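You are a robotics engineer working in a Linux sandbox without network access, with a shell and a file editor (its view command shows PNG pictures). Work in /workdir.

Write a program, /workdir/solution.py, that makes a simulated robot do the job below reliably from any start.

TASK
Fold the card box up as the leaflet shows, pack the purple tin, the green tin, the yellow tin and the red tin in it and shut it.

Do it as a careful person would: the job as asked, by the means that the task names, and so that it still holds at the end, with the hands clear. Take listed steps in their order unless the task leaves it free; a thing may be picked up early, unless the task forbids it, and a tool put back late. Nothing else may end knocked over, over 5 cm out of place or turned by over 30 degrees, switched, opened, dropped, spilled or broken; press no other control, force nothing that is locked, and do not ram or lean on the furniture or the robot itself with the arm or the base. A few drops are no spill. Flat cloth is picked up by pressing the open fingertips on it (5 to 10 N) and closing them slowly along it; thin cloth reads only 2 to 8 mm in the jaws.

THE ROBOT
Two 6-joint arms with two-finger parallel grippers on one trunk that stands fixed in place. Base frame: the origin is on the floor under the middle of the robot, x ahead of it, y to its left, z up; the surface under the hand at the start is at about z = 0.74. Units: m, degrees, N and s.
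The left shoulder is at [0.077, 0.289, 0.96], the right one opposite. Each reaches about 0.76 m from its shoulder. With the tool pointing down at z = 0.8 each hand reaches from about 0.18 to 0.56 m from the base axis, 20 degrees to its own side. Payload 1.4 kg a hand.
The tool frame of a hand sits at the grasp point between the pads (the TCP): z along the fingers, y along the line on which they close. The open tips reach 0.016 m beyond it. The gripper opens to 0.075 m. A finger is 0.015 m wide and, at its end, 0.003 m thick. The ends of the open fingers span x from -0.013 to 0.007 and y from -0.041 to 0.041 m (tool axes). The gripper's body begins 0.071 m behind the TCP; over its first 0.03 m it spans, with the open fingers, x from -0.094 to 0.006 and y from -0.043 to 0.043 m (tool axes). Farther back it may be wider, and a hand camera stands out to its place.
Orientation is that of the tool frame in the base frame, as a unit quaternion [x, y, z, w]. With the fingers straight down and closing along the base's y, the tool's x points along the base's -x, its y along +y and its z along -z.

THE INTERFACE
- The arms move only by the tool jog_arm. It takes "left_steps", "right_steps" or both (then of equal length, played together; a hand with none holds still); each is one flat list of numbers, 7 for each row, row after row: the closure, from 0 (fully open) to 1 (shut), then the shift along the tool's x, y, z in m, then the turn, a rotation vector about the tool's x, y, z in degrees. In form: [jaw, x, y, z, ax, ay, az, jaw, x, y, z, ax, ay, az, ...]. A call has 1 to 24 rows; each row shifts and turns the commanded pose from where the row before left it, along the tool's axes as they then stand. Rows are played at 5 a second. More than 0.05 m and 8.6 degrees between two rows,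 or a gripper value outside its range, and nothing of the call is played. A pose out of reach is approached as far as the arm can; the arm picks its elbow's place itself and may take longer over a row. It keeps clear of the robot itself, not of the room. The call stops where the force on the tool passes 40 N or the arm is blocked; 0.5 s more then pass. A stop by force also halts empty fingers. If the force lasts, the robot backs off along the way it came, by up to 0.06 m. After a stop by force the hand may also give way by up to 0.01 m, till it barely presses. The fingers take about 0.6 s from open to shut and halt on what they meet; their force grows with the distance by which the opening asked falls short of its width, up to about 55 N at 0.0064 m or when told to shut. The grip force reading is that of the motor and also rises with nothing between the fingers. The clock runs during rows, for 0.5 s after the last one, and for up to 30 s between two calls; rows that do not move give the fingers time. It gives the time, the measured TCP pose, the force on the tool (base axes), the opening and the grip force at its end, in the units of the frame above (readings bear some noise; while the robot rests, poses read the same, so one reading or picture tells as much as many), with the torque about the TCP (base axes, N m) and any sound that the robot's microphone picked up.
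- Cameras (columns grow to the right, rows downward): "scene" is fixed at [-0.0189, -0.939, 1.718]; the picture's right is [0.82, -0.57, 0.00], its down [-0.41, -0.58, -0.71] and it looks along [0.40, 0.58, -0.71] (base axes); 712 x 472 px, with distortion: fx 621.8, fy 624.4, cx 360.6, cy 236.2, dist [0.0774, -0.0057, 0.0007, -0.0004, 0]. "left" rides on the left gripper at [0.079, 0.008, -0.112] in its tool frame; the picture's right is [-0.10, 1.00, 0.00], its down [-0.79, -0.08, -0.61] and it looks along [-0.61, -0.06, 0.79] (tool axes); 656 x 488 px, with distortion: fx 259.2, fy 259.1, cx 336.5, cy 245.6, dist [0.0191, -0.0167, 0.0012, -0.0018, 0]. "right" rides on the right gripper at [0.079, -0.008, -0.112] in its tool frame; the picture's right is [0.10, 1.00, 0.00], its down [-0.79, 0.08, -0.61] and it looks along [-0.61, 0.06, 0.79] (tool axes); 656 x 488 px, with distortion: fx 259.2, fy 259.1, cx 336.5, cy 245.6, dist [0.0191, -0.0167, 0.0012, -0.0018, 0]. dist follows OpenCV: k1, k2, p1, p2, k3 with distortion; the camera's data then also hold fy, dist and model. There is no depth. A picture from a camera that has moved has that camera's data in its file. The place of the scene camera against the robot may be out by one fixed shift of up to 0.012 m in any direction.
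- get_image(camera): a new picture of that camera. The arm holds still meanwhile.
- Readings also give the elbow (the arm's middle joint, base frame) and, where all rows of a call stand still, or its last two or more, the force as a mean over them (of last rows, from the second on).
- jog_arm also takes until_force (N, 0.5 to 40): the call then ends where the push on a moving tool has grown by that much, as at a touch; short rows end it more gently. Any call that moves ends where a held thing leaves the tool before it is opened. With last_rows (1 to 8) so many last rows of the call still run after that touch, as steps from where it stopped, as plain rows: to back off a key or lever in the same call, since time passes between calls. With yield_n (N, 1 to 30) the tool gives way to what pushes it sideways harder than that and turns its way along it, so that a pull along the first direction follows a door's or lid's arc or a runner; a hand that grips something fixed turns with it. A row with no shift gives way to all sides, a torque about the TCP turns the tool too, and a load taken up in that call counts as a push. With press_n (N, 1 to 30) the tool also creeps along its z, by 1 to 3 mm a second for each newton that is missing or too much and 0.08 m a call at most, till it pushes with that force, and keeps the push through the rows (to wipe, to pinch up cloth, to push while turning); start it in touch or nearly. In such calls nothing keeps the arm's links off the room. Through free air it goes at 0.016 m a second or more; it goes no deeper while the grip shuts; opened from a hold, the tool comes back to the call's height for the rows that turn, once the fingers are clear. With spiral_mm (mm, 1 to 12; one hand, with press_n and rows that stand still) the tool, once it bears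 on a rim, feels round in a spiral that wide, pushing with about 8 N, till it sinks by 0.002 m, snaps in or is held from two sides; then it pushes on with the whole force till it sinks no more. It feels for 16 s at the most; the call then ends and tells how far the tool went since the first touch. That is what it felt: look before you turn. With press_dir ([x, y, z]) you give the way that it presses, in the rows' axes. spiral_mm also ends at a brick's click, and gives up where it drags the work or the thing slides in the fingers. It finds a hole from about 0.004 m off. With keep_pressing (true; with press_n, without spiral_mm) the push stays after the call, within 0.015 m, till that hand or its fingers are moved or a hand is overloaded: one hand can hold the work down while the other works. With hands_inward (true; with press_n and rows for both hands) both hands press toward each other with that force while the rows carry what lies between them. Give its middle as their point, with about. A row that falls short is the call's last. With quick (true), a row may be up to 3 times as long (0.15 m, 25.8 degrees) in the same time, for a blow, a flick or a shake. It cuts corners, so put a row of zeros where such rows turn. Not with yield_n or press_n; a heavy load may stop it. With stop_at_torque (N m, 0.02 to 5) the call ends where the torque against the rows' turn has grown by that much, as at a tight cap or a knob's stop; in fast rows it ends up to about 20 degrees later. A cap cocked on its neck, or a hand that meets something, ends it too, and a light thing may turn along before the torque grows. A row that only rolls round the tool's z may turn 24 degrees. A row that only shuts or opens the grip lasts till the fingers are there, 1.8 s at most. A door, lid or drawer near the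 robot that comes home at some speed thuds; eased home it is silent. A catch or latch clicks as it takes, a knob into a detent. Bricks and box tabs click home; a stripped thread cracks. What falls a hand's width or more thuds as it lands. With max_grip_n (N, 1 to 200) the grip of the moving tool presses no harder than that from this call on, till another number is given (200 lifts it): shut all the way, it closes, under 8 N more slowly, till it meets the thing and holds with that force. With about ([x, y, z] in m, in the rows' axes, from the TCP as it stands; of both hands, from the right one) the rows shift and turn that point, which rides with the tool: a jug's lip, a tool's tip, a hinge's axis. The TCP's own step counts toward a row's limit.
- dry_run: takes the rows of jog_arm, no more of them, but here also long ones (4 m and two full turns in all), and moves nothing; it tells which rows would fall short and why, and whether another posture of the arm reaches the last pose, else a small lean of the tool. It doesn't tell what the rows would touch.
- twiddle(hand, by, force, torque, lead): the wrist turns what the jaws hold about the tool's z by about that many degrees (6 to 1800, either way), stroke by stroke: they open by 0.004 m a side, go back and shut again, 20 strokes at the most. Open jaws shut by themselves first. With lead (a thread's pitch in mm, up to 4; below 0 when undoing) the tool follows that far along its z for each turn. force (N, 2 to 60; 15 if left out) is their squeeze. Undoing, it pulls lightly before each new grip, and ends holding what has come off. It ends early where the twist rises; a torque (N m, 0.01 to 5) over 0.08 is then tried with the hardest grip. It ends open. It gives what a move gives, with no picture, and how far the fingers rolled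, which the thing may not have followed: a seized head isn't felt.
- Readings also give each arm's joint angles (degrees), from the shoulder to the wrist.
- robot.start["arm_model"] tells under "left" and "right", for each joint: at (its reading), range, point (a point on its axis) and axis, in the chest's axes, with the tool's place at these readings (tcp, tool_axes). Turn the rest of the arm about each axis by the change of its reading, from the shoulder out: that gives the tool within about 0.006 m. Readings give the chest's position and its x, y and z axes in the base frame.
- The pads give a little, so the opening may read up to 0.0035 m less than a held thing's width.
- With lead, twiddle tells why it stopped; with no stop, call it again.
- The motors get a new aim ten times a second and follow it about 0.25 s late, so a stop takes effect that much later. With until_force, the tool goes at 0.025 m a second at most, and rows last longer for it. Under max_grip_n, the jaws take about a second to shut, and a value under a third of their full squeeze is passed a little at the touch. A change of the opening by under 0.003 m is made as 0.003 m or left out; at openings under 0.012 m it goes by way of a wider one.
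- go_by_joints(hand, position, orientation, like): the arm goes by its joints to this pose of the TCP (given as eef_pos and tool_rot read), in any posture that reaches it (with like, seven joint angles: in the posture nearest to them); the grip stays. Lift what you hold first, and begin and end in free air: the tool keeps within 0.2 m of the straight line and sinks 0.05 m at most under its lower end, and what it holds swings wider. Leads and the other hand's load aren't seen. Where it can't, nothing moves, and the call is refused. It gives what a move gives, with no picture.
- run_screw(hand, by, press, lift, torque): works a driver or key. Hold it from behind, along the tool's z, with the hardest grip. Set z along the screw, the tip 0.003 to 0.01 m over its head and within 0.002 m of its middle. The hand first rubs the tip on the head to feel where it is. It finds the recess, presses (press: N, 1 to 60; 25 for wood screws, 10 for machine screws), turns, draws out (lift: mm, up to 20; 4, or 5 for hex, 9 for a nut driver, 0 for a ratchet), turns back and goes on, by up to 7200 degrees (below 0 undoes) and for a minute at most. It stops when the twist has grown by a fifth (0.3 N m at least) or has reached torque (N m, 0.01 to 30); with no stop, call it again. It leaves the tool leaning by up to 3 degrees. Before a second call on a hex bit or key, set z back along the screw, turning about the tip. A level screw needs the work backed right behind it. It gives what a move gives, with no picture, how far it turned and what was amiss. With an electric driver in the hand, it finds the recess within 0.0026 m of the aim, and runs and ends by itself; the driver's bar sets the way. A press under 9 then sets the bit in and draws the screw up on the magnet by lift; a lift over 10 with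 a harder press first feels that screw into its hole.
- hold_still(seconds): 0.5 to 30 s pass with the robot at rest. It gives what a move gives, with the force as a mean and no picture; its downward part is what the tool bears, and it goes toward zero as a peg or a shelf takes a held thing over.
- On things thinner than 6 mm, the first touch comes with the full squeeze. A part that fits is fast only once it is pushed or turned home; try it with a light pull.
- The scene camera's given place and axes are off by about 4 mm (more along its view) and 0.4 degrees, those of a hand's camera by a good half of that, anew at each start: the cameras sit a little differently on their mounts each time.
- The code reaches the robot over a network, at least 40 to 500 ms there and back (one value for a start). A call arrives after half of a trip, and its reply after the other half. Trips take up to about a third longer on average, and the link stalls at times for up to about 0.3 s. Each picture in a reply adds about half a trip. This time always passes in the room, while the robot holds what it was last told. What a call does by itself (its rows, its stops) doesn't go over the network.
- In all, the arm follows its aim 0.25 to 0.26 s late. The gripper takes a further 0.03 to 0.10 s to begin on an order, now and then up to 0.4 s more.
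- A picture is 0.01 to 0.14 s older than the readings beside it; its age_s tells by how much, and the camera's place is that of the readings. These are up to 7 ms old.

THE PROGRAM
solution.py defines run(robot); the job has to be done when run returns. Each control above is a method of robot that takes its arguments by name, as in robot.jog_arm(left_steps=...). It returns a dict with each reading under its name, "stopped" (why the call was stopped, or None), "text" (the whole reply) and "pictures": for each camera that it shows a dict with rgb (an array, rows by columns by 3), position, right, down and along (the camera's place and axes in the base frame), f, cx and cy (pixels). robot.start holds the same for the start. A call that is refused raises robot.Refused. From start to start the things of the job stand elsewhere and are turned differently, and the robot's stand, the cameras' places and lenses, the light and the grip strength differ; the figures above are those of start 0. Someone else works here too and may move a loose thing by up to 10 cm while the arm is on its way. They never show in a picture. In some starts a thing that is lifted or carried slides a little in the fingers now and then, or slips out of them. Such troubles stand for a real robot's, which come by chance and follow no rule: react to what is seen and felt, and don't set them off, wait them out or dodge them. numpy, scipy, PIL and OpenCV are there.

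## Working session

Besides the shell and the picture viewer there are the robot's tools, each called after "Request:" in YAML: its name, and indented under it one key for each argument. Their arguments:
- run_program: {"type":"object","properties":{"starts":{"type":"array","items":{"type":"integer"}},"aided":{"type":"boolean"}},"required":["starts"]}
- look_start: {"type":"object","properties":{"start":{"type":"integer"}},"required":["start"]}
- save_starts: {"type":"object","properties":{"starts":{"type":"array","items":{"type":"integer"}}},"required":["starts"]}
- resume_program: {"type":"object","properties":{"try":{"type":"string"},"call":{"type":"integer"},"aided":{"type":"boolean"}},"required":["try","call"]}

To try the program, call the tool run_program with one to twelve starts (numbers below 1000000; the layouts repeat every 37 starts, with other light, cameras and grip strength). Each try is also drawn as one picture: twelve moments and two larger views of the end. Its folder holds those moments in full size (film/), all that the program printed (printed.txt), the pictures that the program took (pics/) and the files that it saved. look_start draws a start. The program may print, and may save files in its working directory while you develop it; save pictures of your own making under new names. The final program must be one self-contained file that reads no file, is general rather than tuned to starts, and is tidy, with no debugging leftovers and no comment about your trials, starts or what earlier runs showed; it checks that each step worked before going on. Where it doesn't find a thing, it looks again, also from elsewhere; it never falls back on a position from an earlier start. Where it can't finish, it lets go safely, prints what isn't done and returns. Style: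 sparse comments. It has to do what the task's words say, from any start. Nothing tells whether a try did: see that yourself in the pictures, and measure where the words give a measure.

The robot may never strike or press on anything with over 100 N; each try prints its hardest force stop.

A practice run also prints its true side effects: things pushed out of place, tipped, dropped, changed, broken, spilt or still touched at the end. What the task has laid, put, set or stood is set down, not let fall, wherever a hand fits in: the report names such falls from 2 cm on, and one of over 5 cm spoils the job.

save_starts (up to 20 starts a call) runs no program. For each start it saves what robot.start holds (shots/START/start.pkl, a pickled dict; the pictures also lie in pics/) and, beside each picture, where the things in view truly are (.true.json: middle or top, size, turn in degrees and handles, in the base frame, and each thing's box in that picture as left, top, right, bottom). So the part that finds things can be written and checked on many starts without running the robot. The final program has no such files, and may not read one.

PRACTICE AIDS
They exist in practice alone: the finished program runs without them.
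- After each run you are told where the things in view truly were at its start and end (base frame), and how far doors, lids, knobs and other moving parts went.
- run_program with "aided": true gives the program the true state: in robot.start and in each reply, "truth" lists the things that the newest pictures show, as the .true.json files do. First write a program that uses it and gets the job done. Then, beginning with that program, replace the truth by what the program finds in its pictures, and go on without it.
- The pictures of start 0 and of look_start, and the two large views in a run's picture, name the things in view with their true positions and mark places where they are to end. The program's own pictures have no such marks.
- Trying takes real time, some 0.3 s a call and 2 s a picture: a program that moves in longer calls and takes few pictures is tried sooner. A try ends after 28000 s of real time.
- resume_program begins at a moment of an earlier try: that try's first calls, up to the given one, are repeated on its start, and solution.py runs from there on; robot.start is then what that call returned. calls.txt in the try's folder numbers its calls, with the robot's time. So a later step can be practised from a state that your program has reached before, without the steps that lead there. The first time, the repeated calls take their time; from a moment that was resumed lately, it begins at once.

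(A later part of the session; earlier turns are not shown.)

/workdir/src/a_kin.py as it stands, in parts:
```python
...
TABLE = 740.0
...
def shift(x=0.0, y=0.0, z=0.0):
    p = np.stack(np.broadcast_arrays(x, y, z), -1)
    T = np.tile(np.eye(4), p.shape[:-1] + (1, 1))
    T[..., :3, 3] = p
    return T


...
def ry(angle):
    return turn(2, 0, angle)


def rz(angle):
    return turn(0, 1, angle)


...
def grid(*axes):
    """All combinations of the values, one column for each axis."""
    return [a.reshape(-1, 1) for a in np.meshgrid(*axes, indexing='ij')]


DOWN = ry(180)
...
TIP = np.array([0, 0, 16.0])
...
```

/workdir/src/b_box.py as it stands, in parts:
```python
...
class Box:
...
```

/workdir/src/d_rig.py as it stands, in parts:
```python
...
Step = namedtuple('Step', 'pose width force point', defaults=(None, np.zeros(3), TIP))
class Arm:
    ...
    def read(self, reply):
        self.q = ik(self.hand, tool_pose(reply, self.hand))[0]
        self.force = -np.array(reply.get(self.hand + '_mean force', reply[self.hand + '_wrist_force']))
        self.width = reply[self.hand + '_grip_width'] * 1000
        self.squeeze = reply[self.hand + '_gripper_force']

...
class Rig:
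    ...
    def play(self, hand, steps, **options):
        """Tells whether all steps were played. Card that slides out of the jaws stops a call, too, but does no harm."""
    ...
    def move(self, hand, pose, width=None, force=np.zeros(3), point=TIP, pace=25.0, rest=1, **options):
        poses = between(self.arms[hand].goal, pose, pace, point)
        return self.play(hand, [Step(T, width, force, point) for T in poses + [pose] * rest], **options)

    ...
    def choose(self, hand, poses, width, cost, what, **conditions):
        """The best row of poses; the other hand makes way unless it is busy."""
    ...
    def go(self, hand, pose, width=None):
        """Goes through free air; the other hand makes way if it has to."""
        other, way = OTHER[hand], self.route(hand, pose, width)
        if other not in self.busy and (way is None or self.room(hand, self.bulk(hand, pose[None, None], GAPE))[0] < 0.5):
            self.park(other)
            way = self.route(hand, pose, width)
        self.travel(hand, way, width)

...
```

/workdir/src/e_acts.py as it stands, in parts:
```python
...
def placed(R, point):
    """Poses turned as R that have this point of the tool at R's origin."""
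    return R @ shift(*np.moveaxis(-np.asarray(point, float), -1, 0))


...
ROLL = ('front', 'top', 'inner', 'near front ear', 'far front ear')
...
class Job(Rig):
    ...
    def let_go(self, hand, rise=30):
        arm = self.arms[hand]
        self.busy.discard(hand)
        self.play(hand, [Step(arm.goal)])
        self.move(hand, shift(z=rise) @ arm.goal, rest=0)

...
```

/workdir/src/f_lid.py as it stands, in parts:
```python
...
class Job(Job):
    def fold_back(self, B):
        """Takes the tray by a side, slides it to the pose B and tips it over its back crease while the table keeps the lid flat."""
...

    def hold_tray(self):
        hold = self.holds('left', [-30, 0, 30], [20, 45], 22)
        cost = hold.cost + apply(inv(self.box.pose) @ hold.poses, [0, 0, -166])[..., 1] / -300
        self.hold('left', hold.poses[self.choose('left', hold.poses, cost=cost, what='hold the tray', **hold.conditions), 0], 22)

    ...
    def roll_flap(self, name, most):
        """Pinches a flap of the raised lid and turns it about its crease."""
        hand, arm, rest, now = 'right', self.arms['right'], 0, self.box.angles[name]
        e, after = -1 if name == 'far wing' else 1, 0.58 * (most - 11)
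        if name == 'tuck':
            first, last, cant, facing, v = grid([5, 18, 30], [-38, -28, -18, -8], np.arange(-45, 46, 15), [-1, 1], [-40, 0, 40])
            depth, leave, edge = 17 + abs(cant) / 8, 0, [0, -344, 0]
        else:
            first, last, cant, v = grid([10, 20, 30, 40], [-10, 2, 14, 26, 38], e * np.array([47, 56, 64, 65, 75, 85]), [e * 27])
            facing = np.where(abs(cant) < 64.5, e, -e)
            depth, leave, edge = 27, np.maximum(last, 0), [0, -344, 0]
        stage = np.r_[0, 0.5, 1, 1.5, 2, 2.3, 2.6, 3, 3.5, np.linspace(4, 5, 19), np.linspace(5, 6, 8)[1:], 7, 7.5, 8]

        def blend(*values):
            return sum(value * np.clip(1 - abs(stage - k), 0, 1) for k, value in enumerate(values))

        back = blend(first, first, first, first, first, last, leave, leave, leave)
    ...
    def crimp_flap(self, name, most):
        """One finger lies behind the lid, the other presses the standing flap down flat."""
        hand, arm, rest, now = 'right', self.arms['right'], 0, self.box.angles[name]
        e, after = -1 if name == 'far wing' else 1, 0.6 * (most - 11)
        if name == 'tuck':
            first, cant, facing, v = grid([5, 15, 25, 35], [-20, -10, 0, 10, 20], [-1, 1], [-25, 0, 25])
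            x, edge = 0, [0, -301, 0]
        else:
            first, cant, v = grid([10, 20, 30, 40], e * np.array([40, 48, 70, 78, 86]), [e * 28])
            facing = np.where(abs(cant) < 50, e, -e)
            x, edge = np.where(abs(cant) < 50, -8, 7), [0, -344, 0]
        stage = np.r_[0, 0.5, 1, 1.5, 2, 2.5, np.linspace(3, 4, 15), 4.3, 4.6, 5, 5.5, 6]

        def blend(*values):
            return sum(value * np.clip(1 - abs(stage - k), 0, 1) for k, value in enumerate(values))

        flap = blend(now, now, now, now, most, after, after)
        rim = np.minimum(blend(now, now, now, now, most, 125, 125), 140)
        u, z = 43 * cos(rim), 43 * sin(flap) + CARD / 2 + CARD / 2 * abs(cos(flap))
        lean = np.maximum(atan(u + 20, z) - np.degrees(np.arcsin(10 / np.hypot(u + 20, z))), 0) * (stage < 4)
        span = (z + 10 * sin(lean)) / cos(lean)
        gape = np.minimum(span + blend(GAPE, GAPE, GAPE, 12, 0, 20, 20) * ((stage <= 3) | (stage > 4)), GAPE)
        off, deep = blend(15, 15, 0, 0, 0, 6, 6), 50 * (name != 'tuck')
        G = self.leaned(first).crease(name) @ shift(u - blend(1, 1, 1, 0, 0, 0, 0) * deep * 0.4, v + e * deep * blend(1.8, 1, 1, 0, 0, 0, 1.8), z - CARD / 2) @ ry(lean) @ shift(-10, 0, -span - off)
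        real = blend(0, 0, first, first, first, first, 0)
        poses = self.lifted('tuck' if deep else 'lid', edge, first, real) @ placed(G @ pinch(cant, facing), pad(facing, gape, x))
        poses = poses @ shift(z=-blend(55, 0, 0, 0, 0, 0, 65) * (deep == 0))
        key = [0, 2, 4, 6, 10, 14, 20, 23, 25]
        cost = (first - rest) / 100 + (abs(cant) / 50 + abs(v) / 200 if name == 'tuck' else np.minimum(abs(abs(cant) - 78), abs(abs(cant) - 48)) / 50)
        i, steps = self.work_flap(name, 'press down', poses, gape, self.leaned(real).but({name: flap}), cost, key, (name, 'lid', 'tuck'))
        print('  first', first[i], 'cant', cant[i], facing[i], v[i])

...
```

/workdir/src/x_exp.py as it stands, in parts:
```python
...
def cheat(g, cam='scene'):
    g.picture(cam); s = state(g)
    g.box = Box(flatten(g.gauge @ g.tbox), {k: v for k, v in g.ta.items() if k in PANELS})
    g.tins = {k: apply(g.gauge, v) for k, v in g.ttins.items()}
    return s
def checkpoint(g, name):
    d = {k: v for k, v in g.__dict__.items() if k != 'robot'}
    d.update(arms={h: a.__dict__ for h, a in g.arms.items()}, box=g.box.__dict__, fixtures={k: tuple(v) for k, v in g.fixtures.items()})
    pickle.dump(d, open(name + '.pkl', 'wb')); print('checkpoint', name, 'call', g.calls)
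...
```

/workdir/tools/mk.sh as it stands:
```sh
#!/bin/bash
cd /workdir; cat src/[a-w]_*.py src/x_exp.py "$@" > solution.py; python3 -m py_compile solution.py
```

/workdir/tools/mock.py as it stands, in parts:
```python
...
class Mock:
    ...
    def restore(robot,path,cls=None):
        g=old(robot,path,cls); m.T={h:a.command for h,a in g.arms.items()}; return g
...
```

```bash
cd /workdir && python3 - <<'EOF'
p='src/f_lid.py'; s=open(p).read()
s=s.replace("    def hold_tray(self):",'''    def carry(self, hand, B):
        """Slides the tray to the pose B by its front wall."""
        trays = np.array([self.box.pose, B])
        v, facing, cant = grid([-45, -20, 0, 20, 45], [0, 180], np.arange(-30, 46, 7.5))
        poses = trays @ placed(shift(v, 83.3, 30) @ ry(-cant) @ rz(facing) @ DOWN, TIP)
        poses = poses[self.choose(hand, poses, 25, abs(cant) / 100 + abs(v) / 150, 'slide the tray', box=Box(trays, self.box.angles), touch=ROLL)]
        self.go(hand, shift(z=45) @ poses[0], 40)
        self.move(hand, poses[0])
        self.play(hand, [Step(poses[0], 0)] * 6, max_grip_n=20)
        self.move(hand, poses[1], pace=12, rest=2)
        self.box.pose = B
        self.play(hand, [Step(poses[1], 35)] * 4, max_grip_n=200)
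        self.let_go(hand, 45)

    def hold_tray(self):''')
s=s.replace("grid([10, 20, 30, 40], [-10, 2","grid([4, 12, 20, 30, 40], [-10, 2").replace("grid([10, 20, 30, 40], e *","grid([4, 12, 20, 30, 40], e *")
s=s.replace("blend(1.8, 1, 1, 0, 0, 0, 1.8)","blend(1.8, 1, 1, 0, 0, 0, 2.2)")
open(p,'w').write(s)
EOF
cat > tmp/r.py <<'EOF'
def run(robot):
    g=restore(robot,'053_start1/tray.pkl'); g.hide=ROLL+('near side','far side','near back ear','far back ear')
    g.fold_back(shift(395,-10,TABLE)@rz(3)); print(cheat(g)); g.hold_tray(); checkpoint(g,'back')
    for name in ('near wing','far wing'):
        g.roll_flap(name,115); cheat(g)
        g.crimp_flap(name,168); cheat(g)
        if name=='near wing':
            g.let_go('left'); g.carry('left',shift(350,-10,TABLE)@rz(-8)); print(cheat(g)); g.hold_tray(); checkpoint(g,'near')
    checkpoint(g,'wings')
    g.roll_flap('tuck',135); cheat(g); g.crimp_flap('tuck',175); print(cheat(g))
    checkpoint(g,'tuck')
EOF
tools/mk.sh tmp/r.py && python3 tools/mock.py 1 2>&1| grep -v '^    *[a-z0-9]* w' | cut -c1-150 | grep -v "^    \|File" | tail -n +9
```

```text
checkpoint back call 330
  plan turn the near wing right score 0.97 of 1.19
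  first [20] last [-10] cant [47] [1] [27]
  why right 15 tuck[7]=0.10 trunk[4]=0.79 board[4]=0.93
  why right 20 tuck[7]=0.10 board[4]=1.14 trunk[4]=1.34
  plan press down the near wing right score 0.10 of 0.10
  first [30] cant [40] [1] [28]
  plan slide the tray left score 1.44 of 1.50

  plan hold the tray left score 1.50 of 1.50
  hold left [-25.  54. -17.] tilt 12 [ 0.  0. -0.]
checkpoint near call 370
  plan turn the far wing right score 0.57 of 0.57
  first [20] last [14] cant [-85] [1] [-27]
  why right 9 tuck[7]=-0.42 rack[0]=0.48 j4[8]=1.25
  why right 24 tuck[7]=-0.42 j4[2]=0.90 lid[7]=1.90
Traceback (most recent call last):
solution.Trouble: found no way for the right hand to press down the far wing
```

```bash
cd /workdir && ls && wc -l src/*.py && cat tmp/r.py
```

```text
__pycache__
pics
runs
shots
solution.py
src
start0
tmp
tools
  186 src/a_kin.py
   83 src/b_box.py
   78 src/c_see.py
  321 src/d_rig.py
  316 src/e_acts.py
  165 src/f_lid.py
   84 src/x_exp.py
 1233 total
def run(robot):
    g=restore(robot,'053_start1/tray.pkl'); g.hide=ROLL+('near side','far side','near back ear','far back ear')
    g.fold_back(shift(395,-10,TABLE)@rz(3)); print(cheat(g)); g.hold_tray(); checkpoint(g,'back')
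    for name in ('near wing','far wing'):
        g.roll_flap(name,115); cheat(g)
        g.crimp_flap(name,168); cheat(g)
        if name=='near wing':
            g.let_go('left'); g.carry('left',shift(350,-10,TABLE)@rz(-8)); print(cheat(g)); g.hold_tray(); checkpoint(g,'near')
    checkpoint(g,'wings')
    g.roll_flap('tuck',135); cheat(g); g.crimp_flap('tuck',175); print(cheat(g))
    checkpoint(g,'tuck')
```

```bash
cd /workdir && cat src/a_kin.py src/b_box.py
```

```text
"""Folds the card box, packs the four tins and shuts the lid. Lengths are in mm, angles in degrees."""
import re
from collections import namedtuple

import cv2
import numpy as np
from scipy.optimize import least_squares
from scipy.sparse.csgraph import dijkstra
from scipy.spatial.distance import cdist
from scipy.spatial.transform import Rotation

HANDS = ('left', 'right')
OTHER = {'left': 'right', 'right': 'left'}
SIDE = {'left': 1, 'right': -1}
TABLE = 740.0


class Trouble(Exception):
    pass


# Poses are 4 x 4 matrices; most of these functions also take stacks of them.

def sin(a):
    return np.sin(np.radians(a))


def cos(a):
    return np.cos(np.radians(a))


def atan(y, x):
    return np.degrees(np.arctan2(y, x))


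def shift(x=0.0, y=0.0, z=0.0):
    p = np.stack(np.broadcast_arrays(x, y, z), -1)
    T = np.tile(np.eye(4), p.shape[:-1] + (1, 1))
    T[..., :3, 3] = p
    return T


def turn(i, j, angle):
    T = np.tile(np.eye(4), np.shape(angle) + (1, 1))
    T[..., i, i] = T[..., j, j] = cos(angle)
    T[..., j, i], T[..., i, j] = sin(angle), -sin(angle)
    return T


def rx(angle):
    return turn(1, 2, angle)


def ry(angle):
    return turn(2, 0, angle)


def rz(angle):
    return turn(0, 1, angle)


inv, norm = np.linalg.inv, np.linalg.norm


def frame(R, p):
    T = shift(*p)
    T[:3, :3] = R
    return T


def twist(v):
    return frame(Rotation.from_rotvec(v[3:], degrees=True).as_matrix(), v[:3])


def untwist(T):
    return np.r_[T[:3, 3], Rotation.from_matrix(T[:3, :3]).as_rotvec(degrees=True)]


def apply(T, points):
    points = np.asarray(points, float)
    out = np.atleast_2d(points) @ np.swapaxes(T[..., :3, :3], -1, -2) + T[..., None, :3, 3]
    return out[..., 0, :] if points.ndim == 1 else out


def flatten(T):
    return shift(T[0, 3], T[1, 3], TABLE) @ rz(atan(T[1, 0], T[0, 0]))


def grid(*axes):
    """All combinations of the values, one column for each axis."""
    return [a.reshape(-1, 1) for a in np.meshgrid(*axes, indexing='ij')]


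DOWN = ry(180)


def ori(roll=0, tilt=0, toward=0):
    """Fingers down, rolled about the vertical, then the tips leaned by tilt toward a heading."""
    return rz(toward) @ ry(-tilt) @ rz(roll - toward) @ DOWN


# The arms. Joint angles are in the right arm's sense for both.

UPPER, FORE, FORE_BEND, WRIST = 264.0, np.hypot(245, 60), atan(60, 245), 74.0
TOOL = ry(90) @ shift(43.9, 0, 166.3)
LOWEST = np.array([-148, -88, 2, -88, -88, -118])
HIGHEST = np.array([148, 118, 175, 88, 88, 118])
STIFFNESS = np.array([5760.0, 6110, 4890, 244, 244, 192])
STICTION = np.array([0.08, 0.2, 0.1, 0.4, 0.42, 0.5])
FLEX = np.array([0.25, 0.38, 0.38, 0.18, 0.18, 0.05])
GAPE = 75.0
TIP = np.array([0, 0, 16.0])


def shoulder(hand):
    return shift(60, 300 * SIDE[hand], 960)


def chain(hand, q):
    """The frame of each joint, and the tool's."""
    q = np.moveaxis(q, -1, 0)
    frames = [shoulder(hand) @ rz(q[0])]
    for link in (shift(20) @ ry(q[1]), shift(z=UPPER) @ ry(q[2]), shift(-60, 0, 245) @ ry(q[3] - 90),
                 shift(WRIST) @ rz(-q[4]), rx(q[5]), TOOL):
        frames.append(frames[-1] @ link)
    return frames


def fk(hand, q):
    return chain(hand, q)[-1]


def ik(hand, T):
    """Joint angles for a tool pose, and how far the wrist is within full stretch."""
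    hub = inv(shoulder(hand)) @ T @ inv(TOOL)
    x, y, z = np.moveaxis(hub[..., :3, 3], -1, 0)
    yaw = atan(y, x)
    M = rz(-yaw) @ hub
    pitch = (atan(-M[..., 2, 0], M[..., 0, 0]) + 90) % 360 - 90
    swing = -np.degrees(np.arcsin(np.clip(M[..., 1, 0], -1, 1)))
    M = rz(swing) @ ry(-pitch) @ M
    r, z = np.hypot(x, y) - 20 - WRIST * cos(pitch), z + WRIST * sin(pitch)
    bend = np.degrees(np.arccos(np.clip((r * r + z * z - UPPER ** 2 - FORE ** 2) / (2 * UPPER * FORE), -1, 1)))
    lift, elbow = atan(r, z) - atan(FORE * sin(bend), UPPER + FORE * cos(bend)), bend + FORE_BEND
    q = np.stack([yaw, lift, elbow, pitch + 90 - lift - elbow, swing, atan(M[..., 2, 1], M[..., 1, 1])], -1)
    return q, UPPER + FORE - np.hypot(r, z)


def compliance(hand, q, point):
    """How far each joint yields for each newton along x, y and z at a point of the tool."""
    frames = chain(hand, q)
    place = (frames[-1] @ shift(*np.moveaxis(point, -1, 0)))[..., :3, 3]
    levers = [sign * np.cross(F[..., :3, axis], place - F[..., :3, 3])
              for F, axis, sign in zip(frames, (2, 1, 1, 1, 2, 0), (1, 1, 1, 1, -1, 1))]
    return np.stack(levers, -2) / STIFFNESS[:, None]


def tool_pose(reply, hand):
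    return frame(Rotation.from_quat(reply[hand + '_tool_rot']).as_matrix(), np.multiply(reply[hand + '_eef_pos'], 1000))


def camera_pose(picture):
    u, _, v = np.linalg.svd(np.array([picture['right'], picture['down'], picture['along']], float).T)
    return frame(u @ v, np.multiply(picture['position'], 1000))


# A hand as balls: x, y, z, radius, and with which finger (-1, 0, 1) the ball moves.
FINGER = [(14, 1.8, (5, -1, -6)), (8, 2.5, (4.5, -4, -12)), (0, 3.2, (4, -7, -18)), (-9, 4.5, (2.5, -12, -26)),
          (-20, 6, (1, -12, -24, -36)), (-33, 8.5, (-1.5, -18, -34, -50)), (-52, 12, (-5, -28, -51, -74))]
BALLS = np.array([(x, s * r, z, r, s) for z, r, xs in FINGER for x in xs for s in (-1, 1)]
                 + [(x, y, -72 if y else -85, 14, 0) for x in (-7, -44, -81) for y in (-30, 0, 30)]
                 + [(-44, 0, z, 31, 0) for z in (-105, -135, -166)] + [(79, 0, -125, 22, 0), (35, 0, -115, 18, 0)])
RADII = np.r_[BALLS[:, 3], [42] * 3, [40] * 7]
FROM_TIP = np.r_[norm(BALLS[:, [0, 2]] - TIP[[0, 2]], axis=1), [200] * 10]
BULKY = RADII > 8
ON_FINGER = np.r_[BALLS[:, 4] != 0, [False] * 10]


def balls(hand, q, width):
    frames = chain(hand, q)
    tool = frames[-1]
    spread = (np.asarray(width)[..., None] / 2 * BALLS[:, 4])[..., None] * tool[..., None, :3, 1]
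    wrist = apply(frames[3], [(WRIST, 0, 50), (35, 0, 50), (0, 0, 0)])
    fore = apply(frames[2], [(-60, 0, z) for z in (200, 150, 100, 50)] + [(0, 0, 0)])
    upper = apply(frames[1], [(0, 0, 200), (0, 0, 130)])
    return np.concatenate([apply(tool, BALLS[:, :3]) + spread, wrist, fore, upper], -2)


# The blank lying flat: origin under the middle of the base, y toward the front wall, card from z = 0 to 3.

Panel = namedtuple('Panel', 'parent hinge heading outline')
CARD, WALL, TIN_RADIUS, TIN_HEIGHT = 3.0, 86.5, 27.5, 20.0


def mirrored(half):
    return half + [(-x, y) for x, y in reversed(half)]


def blank():
    panels = {
        'base': Panel(None, (0, 0), 0, mirrored([(86.5, -86.5), (86.5, 86.5)])),
        'front': Panel('base', (0, 86.5), 90, mirrored([(88, 86.5), (88, 137.5)])),
        'top': Panel('front', (0, 137.5), 90, mirrored([(83, 137.5), (83, 144.4)])),
        'inner': Panel('top', (0, 144.4), 90, mirrored([(82, 144.4), (80.5, 194.5)])),
        'back': Panel('base', (0, -86.5), -90, mirrored([(88, -137.7), (88, -86.5)])),
        'lid': Panel('back', (0, -137.7), -90, mirrored([(81.7, -301), (81.7, -137.7)])),
        'tuck': Panel('lid', (0, -301), -90, mirrored([(65, -344.5), (76, -301)]))}
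    ear = [(89.5, 83.2), (135.7, 83.2), (135.7, 124), (125.5, 143.4), (89.5, 143.4)]
    wing = [(81.7, -294.5), (124.3, -279.5), (124.3, -191), (120, -183), (113, -170), (104, -159), (93, -149), (81.7, -144)]
    for s, end in ((-1, 'near '), (1, 'far ')):
        heading = 90 - 90 * s
        for name, parent, hinge, out, outline in (
                ('side', 'base', (86.5, 0), heading, [(86.5, -83.5), (137.7, -83.5), (137.7, 83.5), (86.5, 83.5)]),
                ('front ear', end + 'side', (112.6, 83.2), 90, ear),
                ('back ear', end + 'side', (112.6, -83.2), -90, [(x, -y) for x, y in reversed(ear)]),
                ('wing', 'lid', (81.7, -235), heading, wing)):
            panels[end + name] = Panel(parent, (s * hinge[0], hinge[1]), out, [(s * x, y) for x, y in outline[::s]])
    return panels


PANELS = blank()
CREASES = {name: shift(*p.hinge, CARD / 2) @ rz(p.heading) for name, p in PANELS.items()}
LENGTHS = {name: apply(inv(CREASES[name]), np.c_[p.outline, np.zeros(len(p.outline))])[:, 0].max() for name, p in PANELS.items()}
Solid = namedtuple('Solid', 'pose half rounding')


class Box:
    def __init__(self, pose, angles=None):
        self.pose = pose
        self.angles = {name: 0.0 for name in PANELS} | (angles or {})

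    def but(self, angles):
        return Box(self.pose, self.angles | angles)

    def pick(self, index):
        """Of angles that differ between ways and along them, the indexed part."""
        return Box(self.pose, {name: np.atleast_2d(a)[index if len(np.atleast_2d(a)) > 1 else (slice(None),) + index[1:]] if np.ndim(a) else a
                               for name, a in self.angles.items()})

    def panel(self, name):
        """Takes a panel's points from the flat blank to where they are now."""
        if name is None:
            return self.pose
        return self.crease(name) @ ry(-np.asarray(self.angles[name])) @ inv(CREASES[name])

    def crease(self, name):
        """On the crease: x outward in the plane of the panel it hangs on, z to the side that it folds to."""
        return self.panel(PANELS[name].parent) @ CREASES[name]

    def solids(self):
        out = {}
        for name, panel in PANELS.items():
            low, high = np.min(panel.outline, 0), np.max(panel.outline, 0)
            out[name] = Solid(self.panel(name) @ shift(*(low + high) / 2, CARD / 2), np.r_[high - low, CARD] / 2, 0)
        return out


def distance(solid, points):
    d = np.abs(apply(inv(solid.pose), points)) - solid.half
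    across = np.hypot(np.maximum(d[..., 0], 0), np.maximum(d[..., 1], 0)) - solid.rounding
    return np.hypot(np.maximum(across, 0), np.maximum(d[..., 2], 0)) + np.minimum(np.maximum(across, d[..., 2]), 0)


def tin_solid(place):
    return Solid(shift(*place[:2], place[2] + TIN_HEIGHT / 2), np.array([0, 0, TIN_HEIGHT / 2]), TIN_RADIUS)


BOARD = Solid(shift(0, 0, 858), np.array([165, 480, 40]), 0)
FIXTURES = {'table': Solid(shift(400, 0, TABLE - 100), np.array([2000, 2000, 100]), 0), 'board': BOARD._replace(half=BOARD.half - [20, 0, 0])}
```

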